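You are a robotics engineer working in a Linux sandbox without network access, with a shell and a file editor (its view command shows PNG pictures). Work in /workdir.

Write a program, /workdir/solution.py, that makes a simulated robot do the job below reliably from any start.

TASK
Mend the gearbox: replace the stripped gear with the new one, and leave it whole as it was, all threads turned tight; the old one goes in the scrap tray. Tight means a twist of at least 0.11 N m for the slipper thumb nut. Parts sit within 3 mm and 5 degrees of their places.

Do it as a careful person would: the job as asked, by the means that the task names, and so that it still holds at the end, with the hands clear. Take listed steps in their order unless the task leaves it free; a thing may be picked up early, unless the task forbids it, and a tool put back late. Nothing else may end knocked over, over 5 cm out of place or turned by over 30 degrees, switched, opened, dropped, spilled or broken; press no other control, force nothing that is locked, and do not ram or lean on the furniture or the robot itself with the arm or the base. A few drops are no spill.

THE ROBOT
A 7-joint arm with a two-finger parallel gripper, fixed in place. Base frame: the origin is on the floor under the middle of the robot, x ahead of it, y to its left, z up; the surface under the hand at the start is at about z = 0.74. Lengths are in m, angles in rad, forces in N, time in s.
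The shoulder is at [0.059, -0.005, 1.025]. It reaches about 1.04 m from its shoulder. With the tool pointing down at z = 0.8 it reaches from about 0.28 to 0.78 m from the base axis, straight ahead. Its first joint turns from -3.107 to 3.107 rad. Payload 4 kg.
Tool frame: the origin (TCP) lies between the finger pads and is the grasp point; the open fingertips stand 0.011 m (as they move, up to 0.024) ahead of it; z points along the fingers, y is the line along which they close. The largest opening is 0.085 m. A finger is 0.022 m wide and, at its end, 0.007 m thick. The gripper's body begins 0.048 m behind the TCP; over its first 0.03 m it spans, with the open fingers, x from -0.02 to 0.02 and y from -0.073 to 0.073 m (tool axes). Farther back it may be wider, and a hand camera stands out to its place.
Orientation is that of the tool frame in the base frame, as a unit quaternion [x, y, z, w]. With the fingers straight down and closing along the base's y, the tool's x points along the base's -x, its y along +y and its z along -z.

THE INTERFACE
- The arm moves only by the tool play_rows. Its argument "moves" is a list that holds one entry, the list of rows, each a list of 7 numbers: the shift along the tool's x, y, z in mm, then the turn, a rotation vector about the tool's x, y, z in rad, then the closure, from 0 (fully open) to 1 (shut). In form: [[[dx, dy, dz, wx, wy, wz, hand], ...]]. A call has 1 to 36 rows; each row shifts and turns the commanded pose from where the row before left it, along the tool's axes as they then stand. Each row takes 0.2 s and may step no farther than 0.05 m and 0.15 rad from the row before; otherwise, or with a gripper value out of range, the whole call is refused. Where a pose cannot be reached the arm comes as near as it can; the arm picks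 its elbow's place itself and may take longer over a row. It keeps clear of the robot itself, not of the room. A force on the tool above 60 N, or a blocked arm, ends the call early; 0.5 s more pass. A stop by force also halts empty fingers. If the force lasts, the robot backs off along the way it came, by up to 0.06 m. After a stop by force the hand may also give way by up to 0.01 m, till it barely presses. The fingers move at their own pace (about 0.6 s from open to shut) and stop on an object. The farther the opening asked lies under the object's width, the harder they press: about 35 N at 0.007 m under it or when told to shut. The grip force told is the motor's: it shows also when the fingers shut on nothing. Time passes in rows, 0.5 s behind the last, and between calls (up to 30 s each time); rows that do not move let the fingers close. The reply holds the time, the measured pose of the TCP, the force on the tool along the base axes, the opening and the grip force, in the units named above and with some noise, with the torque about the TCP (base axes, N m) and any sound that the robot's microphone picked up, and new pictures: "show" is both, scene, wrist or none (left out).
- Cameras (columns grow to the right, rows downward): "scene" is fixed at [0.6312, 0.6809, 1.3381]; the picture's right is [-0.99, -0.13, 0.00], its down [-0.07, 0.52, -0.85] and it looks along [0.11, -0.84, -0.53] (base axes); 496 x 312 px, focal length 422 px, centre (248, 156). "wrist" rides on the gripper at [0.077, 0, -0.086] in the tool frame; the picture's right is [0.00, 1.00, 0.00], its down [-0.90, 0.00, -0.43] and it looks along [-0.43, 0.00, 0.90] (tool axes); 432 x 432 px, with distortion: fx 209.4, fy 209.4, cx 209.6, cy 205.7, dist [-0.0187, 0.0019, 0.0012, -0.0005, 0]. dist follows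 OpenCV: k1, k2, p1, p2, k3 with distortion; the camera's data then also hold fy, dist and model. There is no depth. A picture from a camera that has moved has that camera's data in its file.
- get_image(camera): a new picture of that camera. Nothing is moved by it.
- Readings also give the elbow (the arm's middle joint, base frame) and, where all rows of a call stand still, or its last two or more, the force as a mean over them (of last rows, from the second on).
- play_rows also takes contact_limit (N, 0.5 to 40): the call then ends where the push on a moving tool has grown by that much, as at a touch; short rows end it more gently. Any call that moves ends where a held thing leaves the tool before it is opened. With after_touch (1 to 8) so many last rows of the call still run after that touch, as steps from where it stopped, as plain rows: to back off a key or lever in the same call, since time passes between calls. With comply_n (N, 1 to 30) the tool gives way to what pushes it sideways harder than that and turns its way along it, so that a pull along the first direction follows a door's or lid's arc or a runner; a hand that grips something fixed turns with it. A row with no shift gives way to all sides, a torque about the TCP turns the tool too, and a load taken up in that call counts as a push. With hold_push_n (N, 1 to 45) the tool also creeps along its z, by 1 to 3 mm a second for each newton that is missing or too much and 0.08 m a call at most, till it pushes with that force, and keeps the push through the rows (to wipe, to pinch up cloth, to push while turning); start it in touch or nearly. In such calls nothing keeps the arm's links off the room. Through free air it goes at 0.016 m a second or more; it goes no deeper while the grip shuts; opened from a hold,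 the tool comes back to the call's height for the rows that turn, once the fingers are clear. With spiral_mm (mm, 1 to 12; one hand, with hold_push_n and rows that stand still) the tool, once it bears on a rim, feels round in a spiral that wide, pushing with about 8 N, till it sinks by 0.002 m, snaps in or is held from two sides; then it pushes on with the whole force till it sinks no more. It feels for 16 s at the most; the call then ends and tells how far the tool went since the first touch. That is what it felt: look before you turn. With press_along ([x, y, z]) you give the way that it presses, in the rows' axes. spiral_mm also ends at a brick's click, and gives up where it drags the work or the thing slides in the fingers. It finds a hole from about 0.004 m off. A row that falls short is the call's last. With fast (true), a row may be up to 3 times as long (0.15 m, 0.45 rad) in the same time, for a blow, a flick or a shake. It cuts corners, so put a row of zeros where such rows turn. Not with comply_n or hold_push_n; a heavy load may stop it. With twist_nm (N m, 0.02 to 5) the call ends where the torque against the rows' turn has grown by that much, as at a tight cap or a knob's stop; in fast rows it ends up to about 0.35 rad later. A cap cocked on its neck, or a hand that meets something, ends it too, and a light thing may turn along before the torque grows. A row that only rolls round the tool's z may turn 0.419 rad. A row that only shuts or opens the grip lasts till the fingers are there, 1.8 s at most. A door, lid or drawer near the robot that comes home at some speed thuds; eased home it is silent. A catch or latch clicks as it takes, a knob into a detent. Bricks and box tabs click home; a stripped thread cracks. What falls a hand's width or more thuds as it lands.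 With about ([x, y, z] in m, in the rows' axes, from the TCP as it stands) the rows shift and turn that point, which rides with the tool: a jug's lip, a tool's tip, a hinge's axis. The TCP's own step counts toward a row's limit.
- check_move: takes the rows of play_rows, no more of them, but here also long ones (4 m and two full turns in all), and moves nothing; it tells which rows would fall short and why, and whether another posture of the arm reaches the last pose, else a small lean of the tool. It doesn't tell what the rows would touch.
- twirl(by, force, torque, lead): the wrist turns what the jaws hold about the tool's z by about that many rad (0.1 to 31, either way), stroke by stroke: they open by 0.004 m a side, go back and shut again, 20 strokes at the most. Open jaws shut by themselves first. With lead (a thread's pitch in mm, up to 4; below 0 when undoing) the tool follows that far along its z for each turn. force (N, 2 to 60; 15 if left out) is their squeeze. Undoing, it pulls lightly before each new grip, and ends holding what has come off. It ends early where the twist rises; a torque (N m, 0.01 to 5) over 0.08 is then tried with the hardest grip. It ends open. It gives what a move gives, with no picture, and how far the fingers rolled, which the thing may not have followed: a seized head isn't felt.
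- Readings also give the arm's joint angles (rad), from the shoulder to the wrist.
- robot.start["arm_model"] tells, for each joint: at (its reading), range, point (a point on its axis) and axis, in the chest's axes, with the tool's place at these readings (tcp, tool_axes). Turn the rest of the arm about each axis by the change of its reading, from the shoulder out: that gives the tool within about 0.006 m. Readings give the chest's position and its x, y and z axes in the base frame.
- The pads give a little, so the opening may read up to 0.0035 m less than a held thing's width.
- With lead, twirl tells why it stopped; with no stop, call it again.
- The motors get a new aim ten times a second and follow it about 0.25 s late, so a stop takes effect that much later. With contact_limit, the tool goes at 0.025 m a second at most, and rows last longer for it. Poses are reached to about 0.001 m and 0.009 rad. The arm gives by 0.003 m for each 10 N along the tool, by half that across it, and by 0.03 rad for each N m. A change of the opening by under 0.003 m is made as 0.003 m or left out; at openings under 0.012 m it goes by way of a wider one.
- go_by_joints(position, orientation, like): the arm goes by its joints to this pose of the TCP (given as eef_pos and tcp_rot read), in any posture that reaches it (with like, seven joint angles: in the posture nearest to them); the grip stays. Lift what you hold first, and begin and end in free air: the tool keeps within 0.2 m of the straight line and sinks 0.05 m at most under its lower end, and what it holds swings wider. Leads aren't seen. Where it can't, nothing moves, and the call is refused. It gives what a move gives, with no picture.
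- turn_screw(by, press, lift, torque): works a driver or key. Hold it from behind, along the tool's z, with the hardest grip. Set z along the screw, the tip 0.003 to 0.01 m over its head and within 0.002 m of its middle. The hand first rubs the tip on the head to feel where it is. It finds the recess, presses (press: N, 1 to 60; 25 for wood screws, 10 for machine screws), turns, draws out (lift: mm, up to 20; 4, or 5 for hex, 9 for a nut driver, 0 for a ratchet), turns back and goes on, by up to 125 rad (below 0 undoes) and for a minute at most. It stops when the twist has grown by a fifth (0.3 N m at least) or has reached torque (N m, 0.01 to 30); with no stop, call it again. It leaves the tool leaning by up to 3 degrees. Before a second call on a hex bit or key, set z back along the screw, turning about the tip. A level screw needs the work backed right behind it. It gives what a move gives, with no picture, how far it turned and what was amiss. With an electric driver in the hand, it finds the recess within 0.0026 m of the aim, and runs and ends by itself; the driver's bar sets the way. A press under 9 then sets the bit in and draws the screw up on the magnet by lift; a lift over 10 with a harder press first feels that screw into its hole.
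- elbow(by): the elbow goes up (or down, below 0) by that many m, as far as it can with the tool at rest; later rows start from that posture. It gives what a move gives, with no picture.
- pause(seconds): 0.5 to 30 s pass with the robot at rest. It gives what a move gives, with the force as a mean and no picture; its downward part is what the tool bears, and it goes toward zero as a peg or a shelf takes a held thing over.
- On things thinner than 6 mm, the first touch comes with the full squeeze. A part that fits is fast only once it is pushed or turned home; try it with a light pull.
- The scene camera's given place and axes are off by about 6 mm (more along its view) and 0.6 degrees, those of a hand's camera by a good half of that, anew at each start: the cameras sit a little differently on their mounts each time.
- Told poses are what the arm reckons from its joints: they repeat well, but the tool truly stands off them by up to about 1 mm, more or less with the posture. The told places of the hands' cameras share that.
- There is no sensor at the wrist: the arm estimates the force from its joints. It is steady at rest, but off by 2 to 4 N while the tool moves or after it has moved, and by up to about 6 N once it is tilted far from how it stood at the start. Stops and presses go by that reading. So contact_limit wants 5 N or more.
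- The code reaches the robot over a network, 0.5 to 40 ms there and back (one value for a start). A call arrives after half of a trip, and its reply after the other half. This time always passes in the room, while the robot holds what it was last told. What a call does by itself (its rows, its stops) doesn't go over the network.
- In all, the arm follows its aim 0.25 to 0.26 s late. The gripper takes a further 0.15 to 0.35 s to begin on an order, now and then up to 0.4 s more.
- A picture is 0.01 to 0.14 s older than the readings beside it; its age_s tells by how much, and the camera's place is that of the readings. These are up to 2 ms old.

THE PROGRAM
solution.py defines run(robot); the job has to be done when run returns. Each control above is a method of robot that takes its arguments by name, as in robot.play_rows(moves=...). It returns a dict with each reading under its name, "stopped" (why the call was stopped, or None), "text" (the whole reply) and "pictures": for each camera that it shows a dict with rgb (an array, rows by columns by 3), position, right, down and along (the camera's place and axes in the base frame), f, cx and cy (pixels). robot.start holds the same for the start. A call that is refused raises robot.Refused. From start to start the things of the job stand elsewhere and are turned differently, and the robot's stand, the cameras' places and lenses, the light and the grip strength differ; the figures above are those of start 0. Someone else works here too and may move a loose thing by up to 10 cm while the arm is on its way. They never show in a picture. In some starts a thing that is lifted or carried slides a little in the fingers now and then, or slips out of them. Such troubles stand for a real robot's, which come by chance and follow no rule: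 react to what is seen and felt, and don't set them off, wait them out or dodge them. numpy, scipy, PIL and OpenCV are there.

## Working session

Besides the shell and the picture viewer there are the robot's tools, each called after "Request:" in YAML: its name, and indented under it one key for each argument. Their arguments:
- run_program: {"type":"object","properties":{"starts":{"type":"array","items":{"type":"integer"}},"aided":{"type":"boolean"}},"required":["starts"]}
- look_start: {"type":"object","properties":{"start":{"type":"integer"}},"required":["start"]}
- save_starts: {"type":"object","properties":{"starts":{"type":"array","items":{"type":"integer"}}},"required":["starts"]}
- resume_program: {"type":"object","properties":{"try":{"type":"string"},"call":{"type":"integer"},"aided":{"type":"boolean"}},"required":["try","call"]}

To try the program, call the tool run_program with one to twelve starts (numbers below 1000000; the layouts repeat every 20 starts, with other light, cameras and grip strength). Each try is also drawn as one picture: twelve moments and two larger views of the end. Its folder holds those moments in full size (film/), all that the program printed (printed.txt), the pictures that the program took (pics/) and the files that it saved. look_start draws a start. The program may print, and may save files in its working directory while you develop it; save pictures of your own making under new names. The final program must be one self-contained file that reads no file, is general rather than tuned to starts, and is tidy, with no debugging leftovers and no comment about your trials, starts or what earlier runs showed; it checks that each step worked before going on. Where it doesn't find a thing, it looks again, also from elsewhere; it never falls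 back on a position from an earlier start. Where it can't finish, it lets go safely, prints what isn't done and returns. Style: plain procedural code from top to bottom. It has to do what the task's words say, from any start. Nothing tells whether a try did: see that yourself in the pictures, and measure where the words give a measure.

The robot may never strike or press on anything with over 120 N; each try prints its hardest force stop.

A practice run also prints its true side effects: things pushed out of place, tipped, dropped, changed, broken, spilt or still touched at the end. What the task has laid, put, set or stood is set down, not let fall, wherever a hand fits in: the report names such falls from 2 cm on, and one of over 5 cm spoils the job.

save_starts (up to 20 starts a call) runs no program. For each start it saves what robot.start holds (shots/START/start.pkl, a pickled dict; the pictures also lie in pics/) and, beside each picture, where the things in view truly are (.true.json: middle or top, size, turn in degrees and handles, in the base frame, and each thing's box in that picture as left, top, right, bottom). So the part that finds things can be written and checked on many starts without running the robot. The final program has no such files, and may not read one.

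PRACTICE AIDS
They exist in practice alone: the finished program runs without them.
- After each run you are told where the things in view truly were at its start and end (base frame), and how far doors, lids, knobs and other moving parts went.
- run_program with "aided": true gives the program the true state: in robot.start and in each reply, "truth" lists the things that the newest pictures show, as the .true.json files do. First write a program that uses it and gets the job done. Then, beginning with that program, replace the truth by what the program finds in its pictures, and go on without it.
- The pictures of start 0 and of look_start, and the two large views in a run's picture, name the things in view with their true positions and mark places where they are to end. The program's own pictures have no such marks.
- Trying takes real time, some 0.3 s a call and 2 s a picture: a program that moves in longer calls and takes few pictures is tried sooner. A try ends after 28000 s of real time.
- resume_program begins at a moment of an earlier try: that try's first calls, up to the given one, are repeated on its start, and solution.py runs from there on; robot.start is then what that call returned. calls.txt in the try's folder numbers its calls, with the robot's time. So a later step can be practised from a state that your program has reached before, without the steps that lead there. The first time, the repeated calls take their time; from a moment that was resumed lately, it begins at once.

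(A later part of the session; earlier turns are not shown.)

View /workdir/pics/all_scene.png

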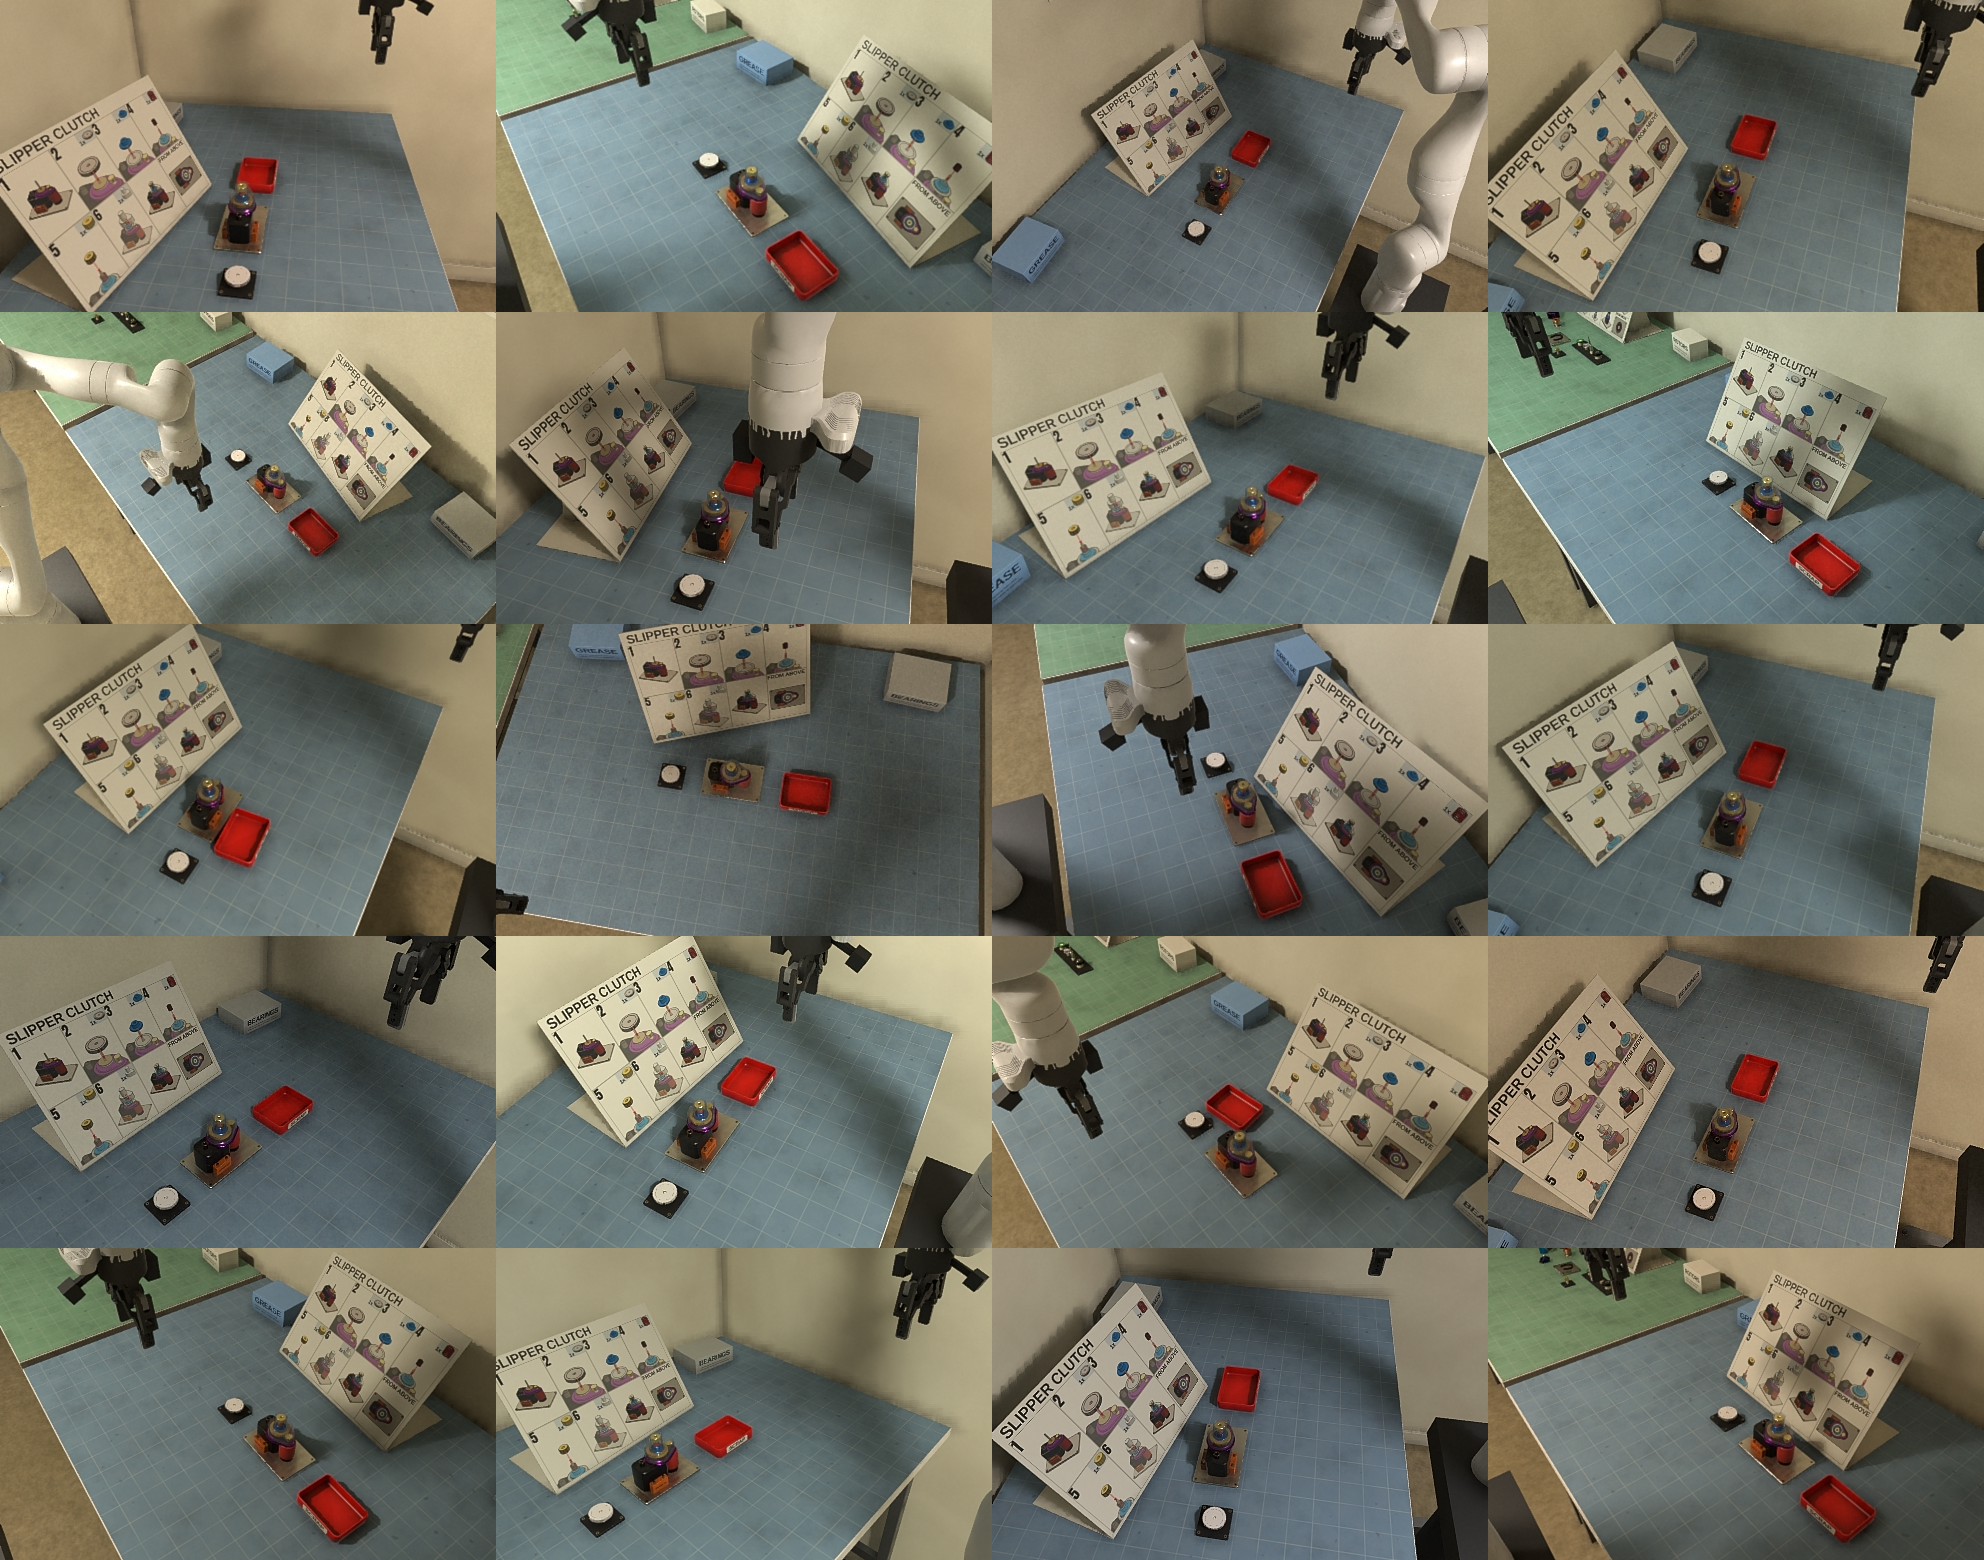

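View /workdir/pics/all_wrist.png

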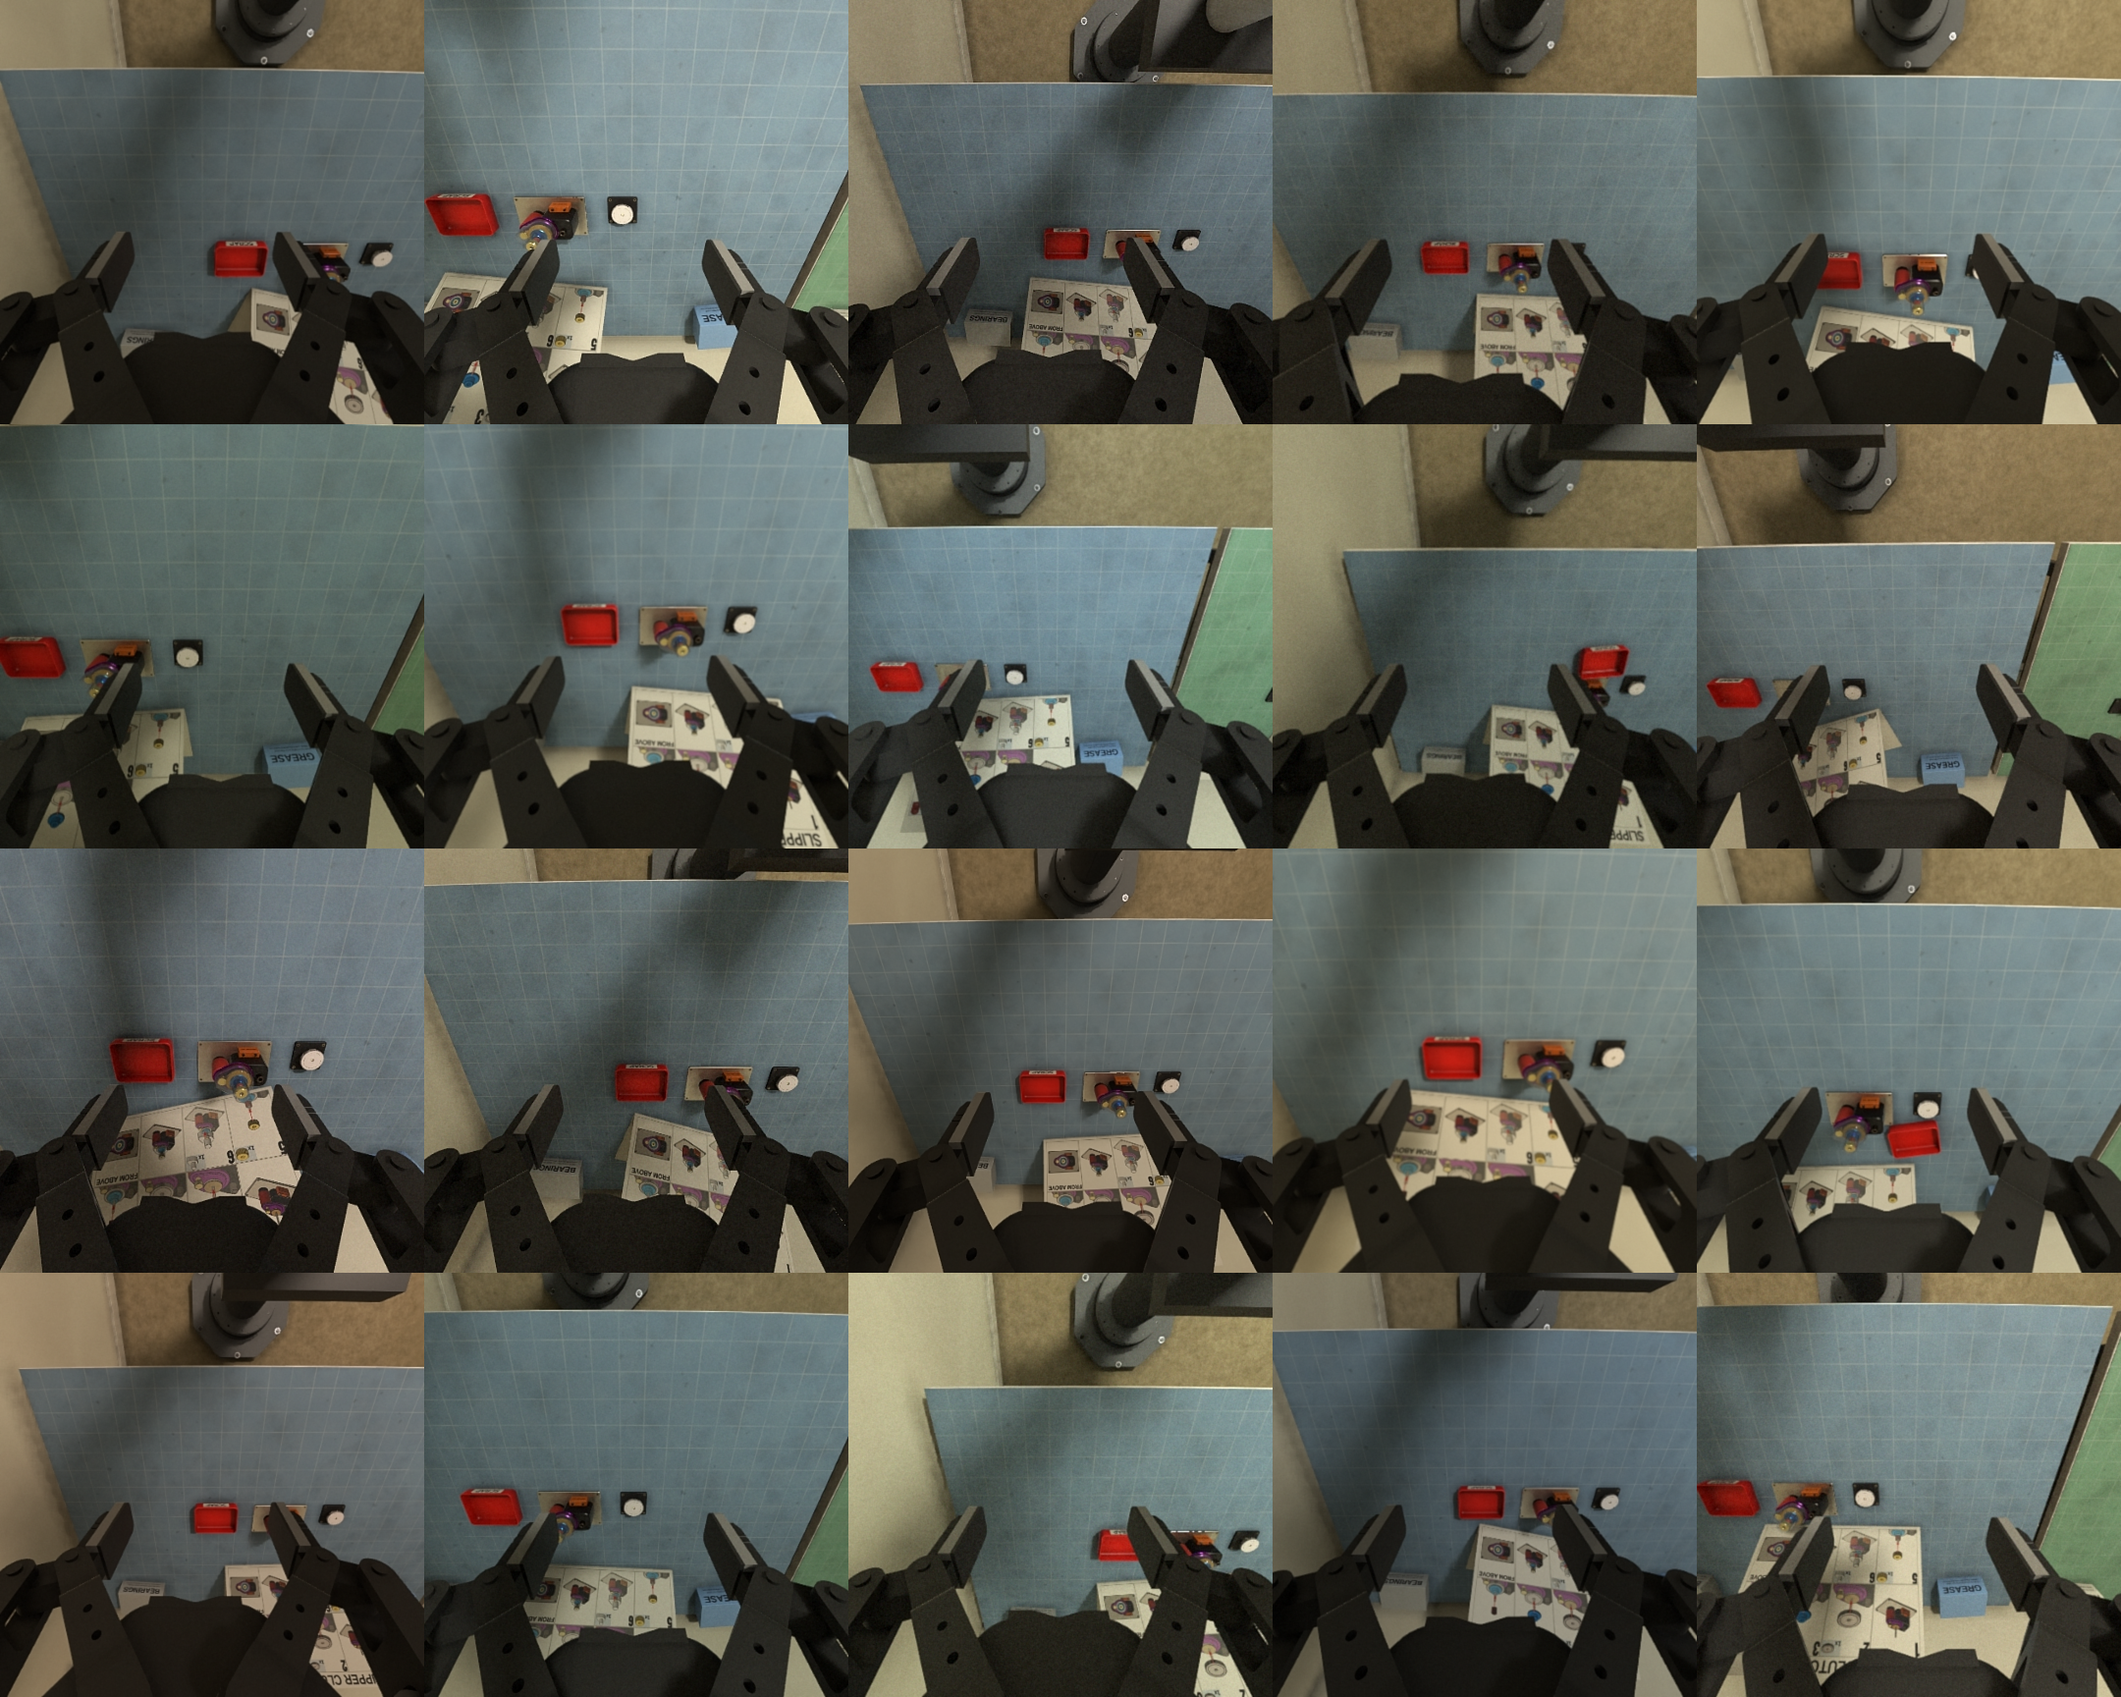

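```bash
cd /workdir; mkdir -p dev; cat > dev/lib0.py <<'EOF'
import numpy as np, pickle
from scipy.spatial.transform import Rotation as Rot
from PIL import Image
S={}
DOWN=np.diag([-1.,1.,-1.])
def note(r):
    S['r']=r; S['p']=np.array(r['eef_pos'],float); S['R']=Rot.from_quat(r['tcp_rot']).as_matrix(); return r
def ori(yaw=0,pitch=0,roll=0):
    return Rot.from_euler('z',yaw).as_matrix()@Rot.from_euler('y',-pitch).as_matrix()@Rot.from_euler('x',roll).as_matrix()@DOWN
def rows_to(p0,R0,p1,R1,hand,step=0.04,astep=0.13):
    rv=Rot.from_matrix(R0.T@R1).as_rotvec(); d=p1-p0
    n=max(1,int(np.ceil(max(np.linalg.norm(d)/step,np.linalg.norm(rv)/astep))))
    rows=[];R=R0
    for i in range(n):
        rows.append(list(R.T@d/n*1000)+list(rv/n)+[hand]); R=R@Rot.from_rotvec(rv/n).as_matrix()
    return [[float(x) for x in r] for r in rows]
def move(robot,p,R=None,hand=0,step=0.04,show=None,**kw):
    R=S['R'] if R is None else R
    rows=rows_to(S['p'],S['R'],np.array(p,float),R,hand,step)
    while rows:
        k=dict(kw)
        if show and len(rows)<=36: k['show']=show
        r=note(robot.play_rows(moves=[rows[:36]],**k)); rows=rows[36:]
        if r['stopped']: break
    return r
def brief(tag,r):
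    print(tag,'t',r['time_s'],'p',r['eef_pos'],'q',r['tcp_rot'],'F',r['contact_force'],'T',r['ft_torque'],'open',r['opening'],'g',r['grasp_force'],'stop',r['stopped'])
def snap(robot,name,cam='wrist'):
    r=robot.get_image(camera=cam)
    pic=r['pictures'][cam]
    pickle.dump({'pic':pic,'p':S['p'],'R':S['R'],'truth':r.get('truth'),'opening':S['r']['opening']},open(name+'.pkl','wb'))
    return pic
EOF
cat > dev/e1.py <<'EOF'
def run(robot):
    note(robot.start)
    T={t['name']:t for t in robot.start['truth']} if isinstance(robot.start['truth'],list) else robot.start['truth']
    print(robot.start['truth'])
    g=np.array(T['slipper thumb nut']['centre'])
    i=0
    def view(p,R,hand=0):
        nonlocal i
        r=move(robot,p,R,hand); brief('v%d'%i,r); snap(robot,'v%02d'%i); i+=1
        return r
    r=view(g+[-0.05,0,0.15],ori()); print(r['text'])
    for dy in (-0.2,-0.1,0.0):
        view([g[0]+0.08,g[1]+dy,1.0],ori(0,0.5))
        view([g[0]+0.03,g[1]+dy,0.93],ori(0,0.4))
    view(g+[0,0,0.08],ori())
    view(g+[0,0,0.035],ori())
    view(g+[0.03,0,0.035],ori())
    view(g+[0,0,0.035],ori(0.8))
    view(g+[0,0,0.035],ori(1.57))
    view(g+[0,0,0.035],ori(-0.8))
    view(g+[0,0,0.035],ori(-1.57))
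    view(g+[0,0,0.06],ori())
    view(g+[-0.04,0,0.03],ori(0,0.6))
    view(g+[-0.04,0,0.0],ori(0,0.9))
    view(g+[0,0,0.08],ori())
    view(g+[-0.015,0.155,0.08],ori())
    view(g+[-0.015,0.155,-0.04],ori())
EOF
cat dev/lib0.py dev/e1.py > solution.py
```

```text
(no output)
```

Request:
run_program:
  starts: [13]
  aided: true

```text
start 13: the program ran to its end; ended at 35 s after 40 calls; force stops 0; side effects: none; picture: runs/002_start13/film.png
truly, at the start (base frame, m): new gear middle [0.575, 0.205, 0.761], turned -90.0 degrees; slipper plate middle [0.59, 0.05, 0.823], turned -90.0 degrees; slipper thumb nut middle [0.59, 0.05, 0.847], turned -90.0 degrees; gear cover middle [0.59, 0.042, 0.828], turned -90.0 degrees; stripped gear middle [0.59, 0.05, 0.815], turned -90.0 degrees; scrap tray top [0.58, -0.135, 0.744], turned -90.0 degrees; scrap tray middle [0.58, -0.135, 0.754], turned -90.0 degrees; leaflet middle [0.789, -0.069, 0.873], turned -97.0 degrees
truly, at the end (base frame, m): new gear middle [0.575, 0.205, 0.761], turned -90.0 degrees; gear cover middle [0.59, 0.042, 0.828], turned -90.0 degrees; stripped gear middle [0.59, 0.05, 0.815], turned -90.0 degrees; scrap tray top [0.58, -0.135, 0.744], turned -90.0 degrees; leaflet middle [0.789, -0.069, 0.873], turned -97.0 degrees; scrap tray middle [0.58, -0.135, 0.754], turned -90.0 degrees
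-1.1] T [-0.36, 0.32, -0.25] open 0.0852 g 0.1 stop None
v2 t 6.1 p [0.6216, -0.1484, 0.9292] q [-0.001, 0.98, 0.0, 0.2] F [0.9, 0.1, 0.0] T [-0.02, 0.15, -0.1] open 0.0852 g 0.0 stop None
v3 t 7.4 p [0.6695, -0.0497, 1.0009] q [0.0, 0.969, -0.003, 0.247] F [1.4, 1.4, -2.2] T [-0.22, 0.13, -0.35] open 0.0852 g 0.1 stop None
v4 t 8.6 p [0.6198, -0.05, 0.9288] q [0.0, 0.98, 0.002, 0.201] F [1.5, 1.4, -1.2] T [-0.08, 0.19, -0.26] open 0.0852 g 0.0 stop None
v5 t 9.9 p [0.6707, 0.0498, 1.0012] q [0.001, 0.969, -0.002, 0.245] F [0.3, -1.5, -1.1] T [0.35, 0.05, -0.05] open 0.0852 g 0.1 stop None
v6 t 11.1 p [0.6198, 0.05, 0.9289] q [0.001, 0.98, 0.0, 0.201] F [1.6, 1.3, -2.4] T [-0.19, 0.12, 0.02] open 0.0852 g 0.0 stop None
v7 t 12.6 p [0.5897, 0.0499, 0.9276] q [-0.004, 1.0, -0.001, -0.002] F [1.8, 1.6, -0.3] T [-0.11, 0.24, 0.06] open 0.0852 g 0.0 stop None
v8 t 13.5 p [0.5907, 0.0497, 0.8813] q [0.002, 1.0, 0.001, 0.0] F [1.2, 2.1, -0.2] T [-0.27, 0.18, 0.02] open 0.0852 g 0.0 stop None
v9 t 14.3 p [0.6202, 0.0504, 0.8824] q [0.001, 1.0, 0.001, 0.0] F [0.6, 2.2, -2.3] T [-0.49, 0.05, -0.02] open 0.0852 g 0.0 stop None
v10 t 16.2 p [0.5897, 0.0501, 0.8816] q [-0.391, 0.921, -0.001, 0.002] F [1.8, 3.6, -1.3] T [-0.66, 0.16, -0.05] open 0.0852 g 0.1 stop None
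v11 t 18.1 p [0.5901, 0.0496, 0.8826] q [0.707, -0.707, -0.001, 0.001] F [1.3, 2.4, -0.9] T [-0.59, 0.19, -0.02] open 0.0852 g 0.0 stop None
v12 t 23.1 p [0.589, 0.0491, 0.8818] q [0.359, 0.933, 0.001, 0.0] F [2.0, 2.1, -0.2] T [-0.3, 0.35, -0.09] open 0.0852 g 0.0 stop None
v13 t 23.8 p [0.5876, 0.0495, 0.8821] q [0.359, 0.933, 0.001, 0.0] F [2.1, 1.7, -1.0] T [-0.27, 0.38, -0.06] open 0.0852 g 0.1 stop None
v14 t 25.5 p [0.5904, 0.0502, 0.9066] q [0.001, 1.0, 0.0, 0.0] F [1.1, 1.4, -0.5] T [-0.24, 0.24, -0.16] open 0.0852 g 0.1 stop None
v15 t 27.1 p [0.5492, 0.0495, 0.8774] q [0.0, 0.955, -0.001, 0.297] F [0.1, 1.1, -1.2] T [-0.01, 0.1, -0.21] open 0.0852 g 0.0 stop None
v16 t 28.2 p [0.5503, 0.0509, 0.8473] q [0.0, 0.901, 0.002, 0.434] F [1.9, 0.4, -1.0] T [0.11, 0.35, -0.17] open 0.0852 g 0.1 stop None
v17 t 31.1 p [0.5893, 0.0502, 0.927] q [-0.002, 1.0, 0.0, -0.001] F [-0.3, 0.8, 0.4] T [-0.1, -0.15, -0.06] open 0.0852 g 0.1 stop None
v18 t 33.2 p [0.5763, 0.2035, 0.9265] q [0.0, 1.0, -0.001, 0.0] F [1.4, 1.4, -1.4] T [-0.41, 0.22, -0.01] open 0.0852 g 0.1 stop None
v19 t 35.2 p [0.5749, 0.2061, 0.8075] q [-0.001, 1.0, -0.001, 0.0] F [1.6, 1.7, -0.1] T [-0.32, 0.19, 0.02] open 0.0852 g 0.2 stop None
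```

```bash
cd /workdir; ls runs/002_start13 runs/002_start13/*/ | head -100; head -c 3000 runs/002_start13/printed.txt; cat runs/002_start13/calls.txt | cut -c1-200
```

```text
runs/002_start13:
calls.txt
film
film.png
pics
printed.txt
solution.py
v00.pkl
v01.pkl
v02.pkl
v03.pkl
v04.pkl
v05.pkl
v06.pkl
v07.pkl
v08.pkl
v09.pkl
v10.pkl
v11.pkl
v12.pkl
v13.pkl
v14.pkl
v15.pkl
v16.pkl
v17.pkl
v18.pkl
v19.pkl

runs/002_start13/film/:
00_0s.png
01_6s.png
02_6s.png
03_13s.png
04_18s.png
05_18s.png
06_23s.png
07_23s.png
08_28s.png
09_33s.png
10_33s.png
11_35s.png

runs/002_start13/pics/:
000_scene.json
000_scene.png
000_wrist.json
000_wrist.png
002_wrist.json
002_wrist.png
004_wrist.json
004_wrist.png
007_wrist.json
007_wrist.png
009_wrist.json
009_wrist.png
011_wrist.json
011_wrist.png
013_wrist.json
013_wrist.png
015_wrist.json
015_wrist.png
018_wrist.json
018_wrist.png
020_wrist.json
020_wrist.png
022_wrist.json
022_wrist.png
024_wrist.json
024_wrist.png
027_wrist.json
027_wrist.png
029_wrist.json
029_wrist.png
032_wrist.json
032_wrist.png
034_wrist.json
034_wrist.png
036_wrist.json
036_wrist.png
039_wrist.json
039_wrist.png
041_wrist.json
041_wrist.png
044_wrist.json
044_wrist.png
046_wrist.json
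046_wrist.png
[{'name': 'new gear', 'centre': [0.575, 0.205, 0.761], 'size': [0.043, 0.043, 0.006], 'yaw': -90.0, 'tilt': 0, 'foot_top_z': [0.758, 0.764]}, {'name': 'slipper plate', 'centre': [0.59, 0.05, 0.823], 'size': [0.032, 0.032, 0.011], 'yaw': -90.0, 'tilt': 0, 'foot_top_z': [0.818, 0.829]}, {'name': 'slipper thumb nut', 'centre': [0.59, 0.05, 0.847], 'size': [0.02, 0.02, 0.01], 'yaw': -90.0, 'tilt': 0, 'foot_top_z': [0.842, 0.852]}, {'name': 'gear cover', 'centre': [0.59, 0.042, 0.828], 'size': [0.069, 0.054, 0.054], 'yaw': -90.0, 'tilt': 0, 'foot_top_z': [0.801, 0.856]}, {'name': 'stripped gear', 'centre': [0.59, 0.05, 0.815], 'size': [0.043, 0.043, 0.006], 'yaw': -90.0, 'tilt': 0, 'foot_top_z': [0.811, 0.818]}, {'name': 'scrap tray', 'top': [0.58, -0.135, 0.744], 'size': [0.11, 0.08], 'yaw': -90.0}, {'name': 'scrap tray', 'centre': [0.58, -0.135, 0.754], 'size': [0.12, 0.09, 0.028], 'yaw': -90.0, 'tilt': 0, 'foot_top_z': [0.74, 0.768]}, {'name': 'leaflet', 'centre': [0.789, -0.069, 0.873], 'size': [0.42, 0.193, 0.265], 'yaw': -97.0, 'tilt': 0, 'foot_top_z': [0.74, 1.005]}]
v0 t 2.3 p [0.5403, 0.0494, 0.9973] q [0.0, 1.0, 0.0, 0.0] F [1.6, 1.8, -2.5] T [-0.29, 0.34, -0.1] open 0.0852 g 0.2 stop None
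time_s: 2.3
eef_pos: [0.5403, 0.0494, 0.9973]
tcp_rot: [0.0, 1.0, 0.0, 0.0]
contact_force: [1.6, 1.8, -2.5]
ft_torque: [-0.29, 0.34, -0.1]
opening: 0.0852
grasp_force: 0.2
joint angles: [0.48, 0.487, 0.602, 1.449, -0.279, 1.293, -2.997]
elbow: [0.241, 0.087, 1.395]
joints allow a turn about the tool's z of: [0.698, -6.283]
chest position: [-0.0001, 0.0, 1.0249]
chest axes: [[1.0, 0.0, 0.0], [0.0, 1.0, 0.0], [0.0, 0.0, 1.0]]
v1 t 4.2 p [0.6691, -0.1507, 0.9995] q [0.001, 0.97, 0.001, 0.245] F [2.5, 2.1, -1.1] T [-0.36, 0.32, -0.25] open 0.0852 g 0.1 stop None
v2 t 6.1 p [0.6216, -0.1484, 0.9292] q [-0.001, 0.98, 0.0, 0.2] F [0.9, 0.1, 0.0] T [-0.02, 0.15, -0.1] open 0.0852 g 0.0 stop None
v3 t 7.4 p [0.6695, -0.0497, 1.0009] q [0.0, 0.969, -0.003, 0.247] F [1.4, 1.4, -2.2] T [-0.22, 0.13, -0.35] open 0.0852 g 0.1 stop None
v4 t 8.6 p [0.6198, -0.05, 0.9288] q [0.0, 0.98, 0.002, 0.201] F [1.5, 1.4, -1.2] T [-0.08, 0.19, -0.26] open 0.0852 g 0.0 stop None
v5 t 9.9 p [0.6707, 0.0498, 1.0012] q [0.001, 0.969, -0.002, 0.245] F [0.3, -1.5, -1.1] T [0.35, 0.05, -0.05] open 0.0852 g 0.1 stop None
v6 t 11.1 p [0.6198, 0.05, 0.9289] q [0.001, 0.98, 0.0, 0.201] F [1.6, 1.3, -2.4] T [-0.19, 0.12, 0.02] open 0.0852 g 0.0 stop None
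v7 t 12.6 p [0.5897, 0.0499, 0.9276] q [-0.004, 1.0, -0.001, -0.002] F [1.8, 1.6, -0.3] T [-0.11, 0.24, 0.06] open 0.0852 g 0.0 stop None
v8 t 13.5 p [0.5907, 0.0497, 0.8813] q [0.002, 1.0, 0.001, 0.0] F [1.2, 2.1, -0.2] T [-0.27, 0.18, 0.02] open 0.0852 g 0.0 stop None
v9 t 14.3 p [0.6202, 0.0504, 0.8824] q [0.001, 1.0, 0.001, 0.0] F [0.6, 2.2, -2.3] T [-0.49, 0.05, -0.02] open 0.0852 g 0.0 stop None
v10 t 16.2 p [0.5897, 0.0501, 0.8816] q [-0.391, 0.921, -0.001, 0.002] F [1.8, 3.6, -1.3] T [-0.66, 0.16, -0.05] open 0.0852 g 0.1 stop None
v111 2.3 s play_rows
2 2.3 s get_image
3 4.2 s play_rows
4 4.2 s get_image
5 6.1 s play_rows
6 6.1 s get_image
7 7.4 s play_rows
8 7.5 s get_image
9 8.6 s play_rows
10 8.6 s get_image
11 9.9 s play_rows
12 9.9 s get_image
13 11.1 s play_rows
14 11.1 s get_image
15 12.6 s play_rows
16 12.6 s get_image
17 13.5 s play_rows
18 13.5 s get_image
19 14.3 s play_rows
20 14.3 s get_image
21 16.2 s play_rows
22 16.2 s get_image
23 18.1 s play_rows
24 18.1 s get_image
25 23.1 s play_rows
26 23.1 s get_image
27 23.8 s play_rows
28 23.8 s get_image
29 25.5 s play_rows
30 25.6 s get_image
31 27.1 s play_rows
32 27.1 s get_image
33 28.2 s play_rows
34 28.2 s get_image
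35 31.1 s play_rows
36 31.2 s get_image
37 33.2 s play_rows
38 33.3 s get_image
39 35.2 s play_rows
40 35.2 s get_image
```

View /workdir/runs/002_start13/film.png

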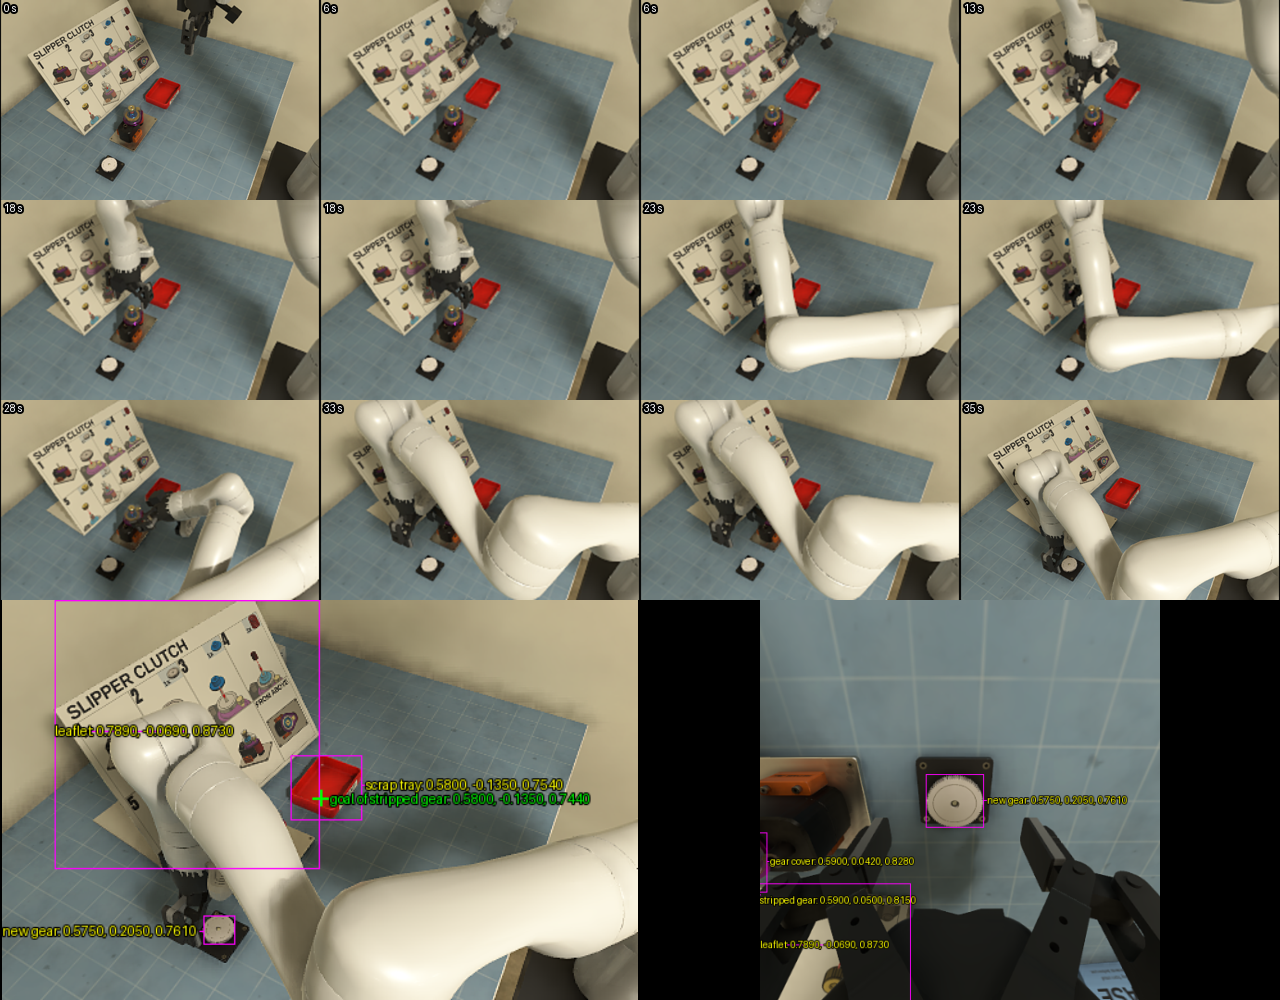

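```bash
cd /workdir; cat > dev/mont.py <<'EOF'
import sys,pickle,numpy as np,cv2
from PIL import Image
def load(f):
    if f.endswith('.pkl'): return pickle.load(open(f,'rb'))['pic']['rgb']
    return np.array(Image.open(f).convert('RGB'))
def mont(files,out,cols=3,crop=None,scale=2,rot=False,gamma=1.0,label=True):
    ims=[]
    for f in files:
        a=load(f)
        if crop: a=a[crop[1]:crop[3],crop[0]:crop[2]]
        if rot: a=a[::-1,::-1]
        a=cv2.resize(np.ascontiguousarray(a),None,fx=scale,fy=scale,interpolation=cv2.INTER_CUBIC)
        if gamma!=1: a=(255*(a/255.)**gamma).astype(np.uint8)
        if label: cv2.putText(a,'/'.join(f.split('/')[-3:])[-34:],(4,14),0,0.45,(255,255,0),1)
        ims.append(a)
    h=max(a.shape[0] for a in ims);w=max(a.shape[1] for a in ims)
    ims=[np.pad(a,((0,h-a.shape[0]),(0,w-a.shape[1]),(0,0))) for a in ims]
    while len(ims)%cols: ims.append(np.zeros_like(ims[0]))
    Image.fromarray(np.vstack([np.hstack(ims[i:i+cols]) for i in range(0,len(ims),cols)])).save(out)
EOF
python3 -c "
import sys; sys.path.insert(0,'dev')
from mont import *
d='runs/002_start13/'
mont([d+'v%02d.pkl'%i for i in (1,3,5,2,4,6)],'pics/m1.png',3,crop=(30,60,400,400),scale=1.8,rot=True,gamma=0.8)
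mont([d+'v%02d.pkl'%i for i in (8,9,10,11,15,16)],'pics/m2.png',3,crop=(120,120,320,340),scale=3.2,rot=True,gamma=0.7)
"
```

```text
(no output)
```

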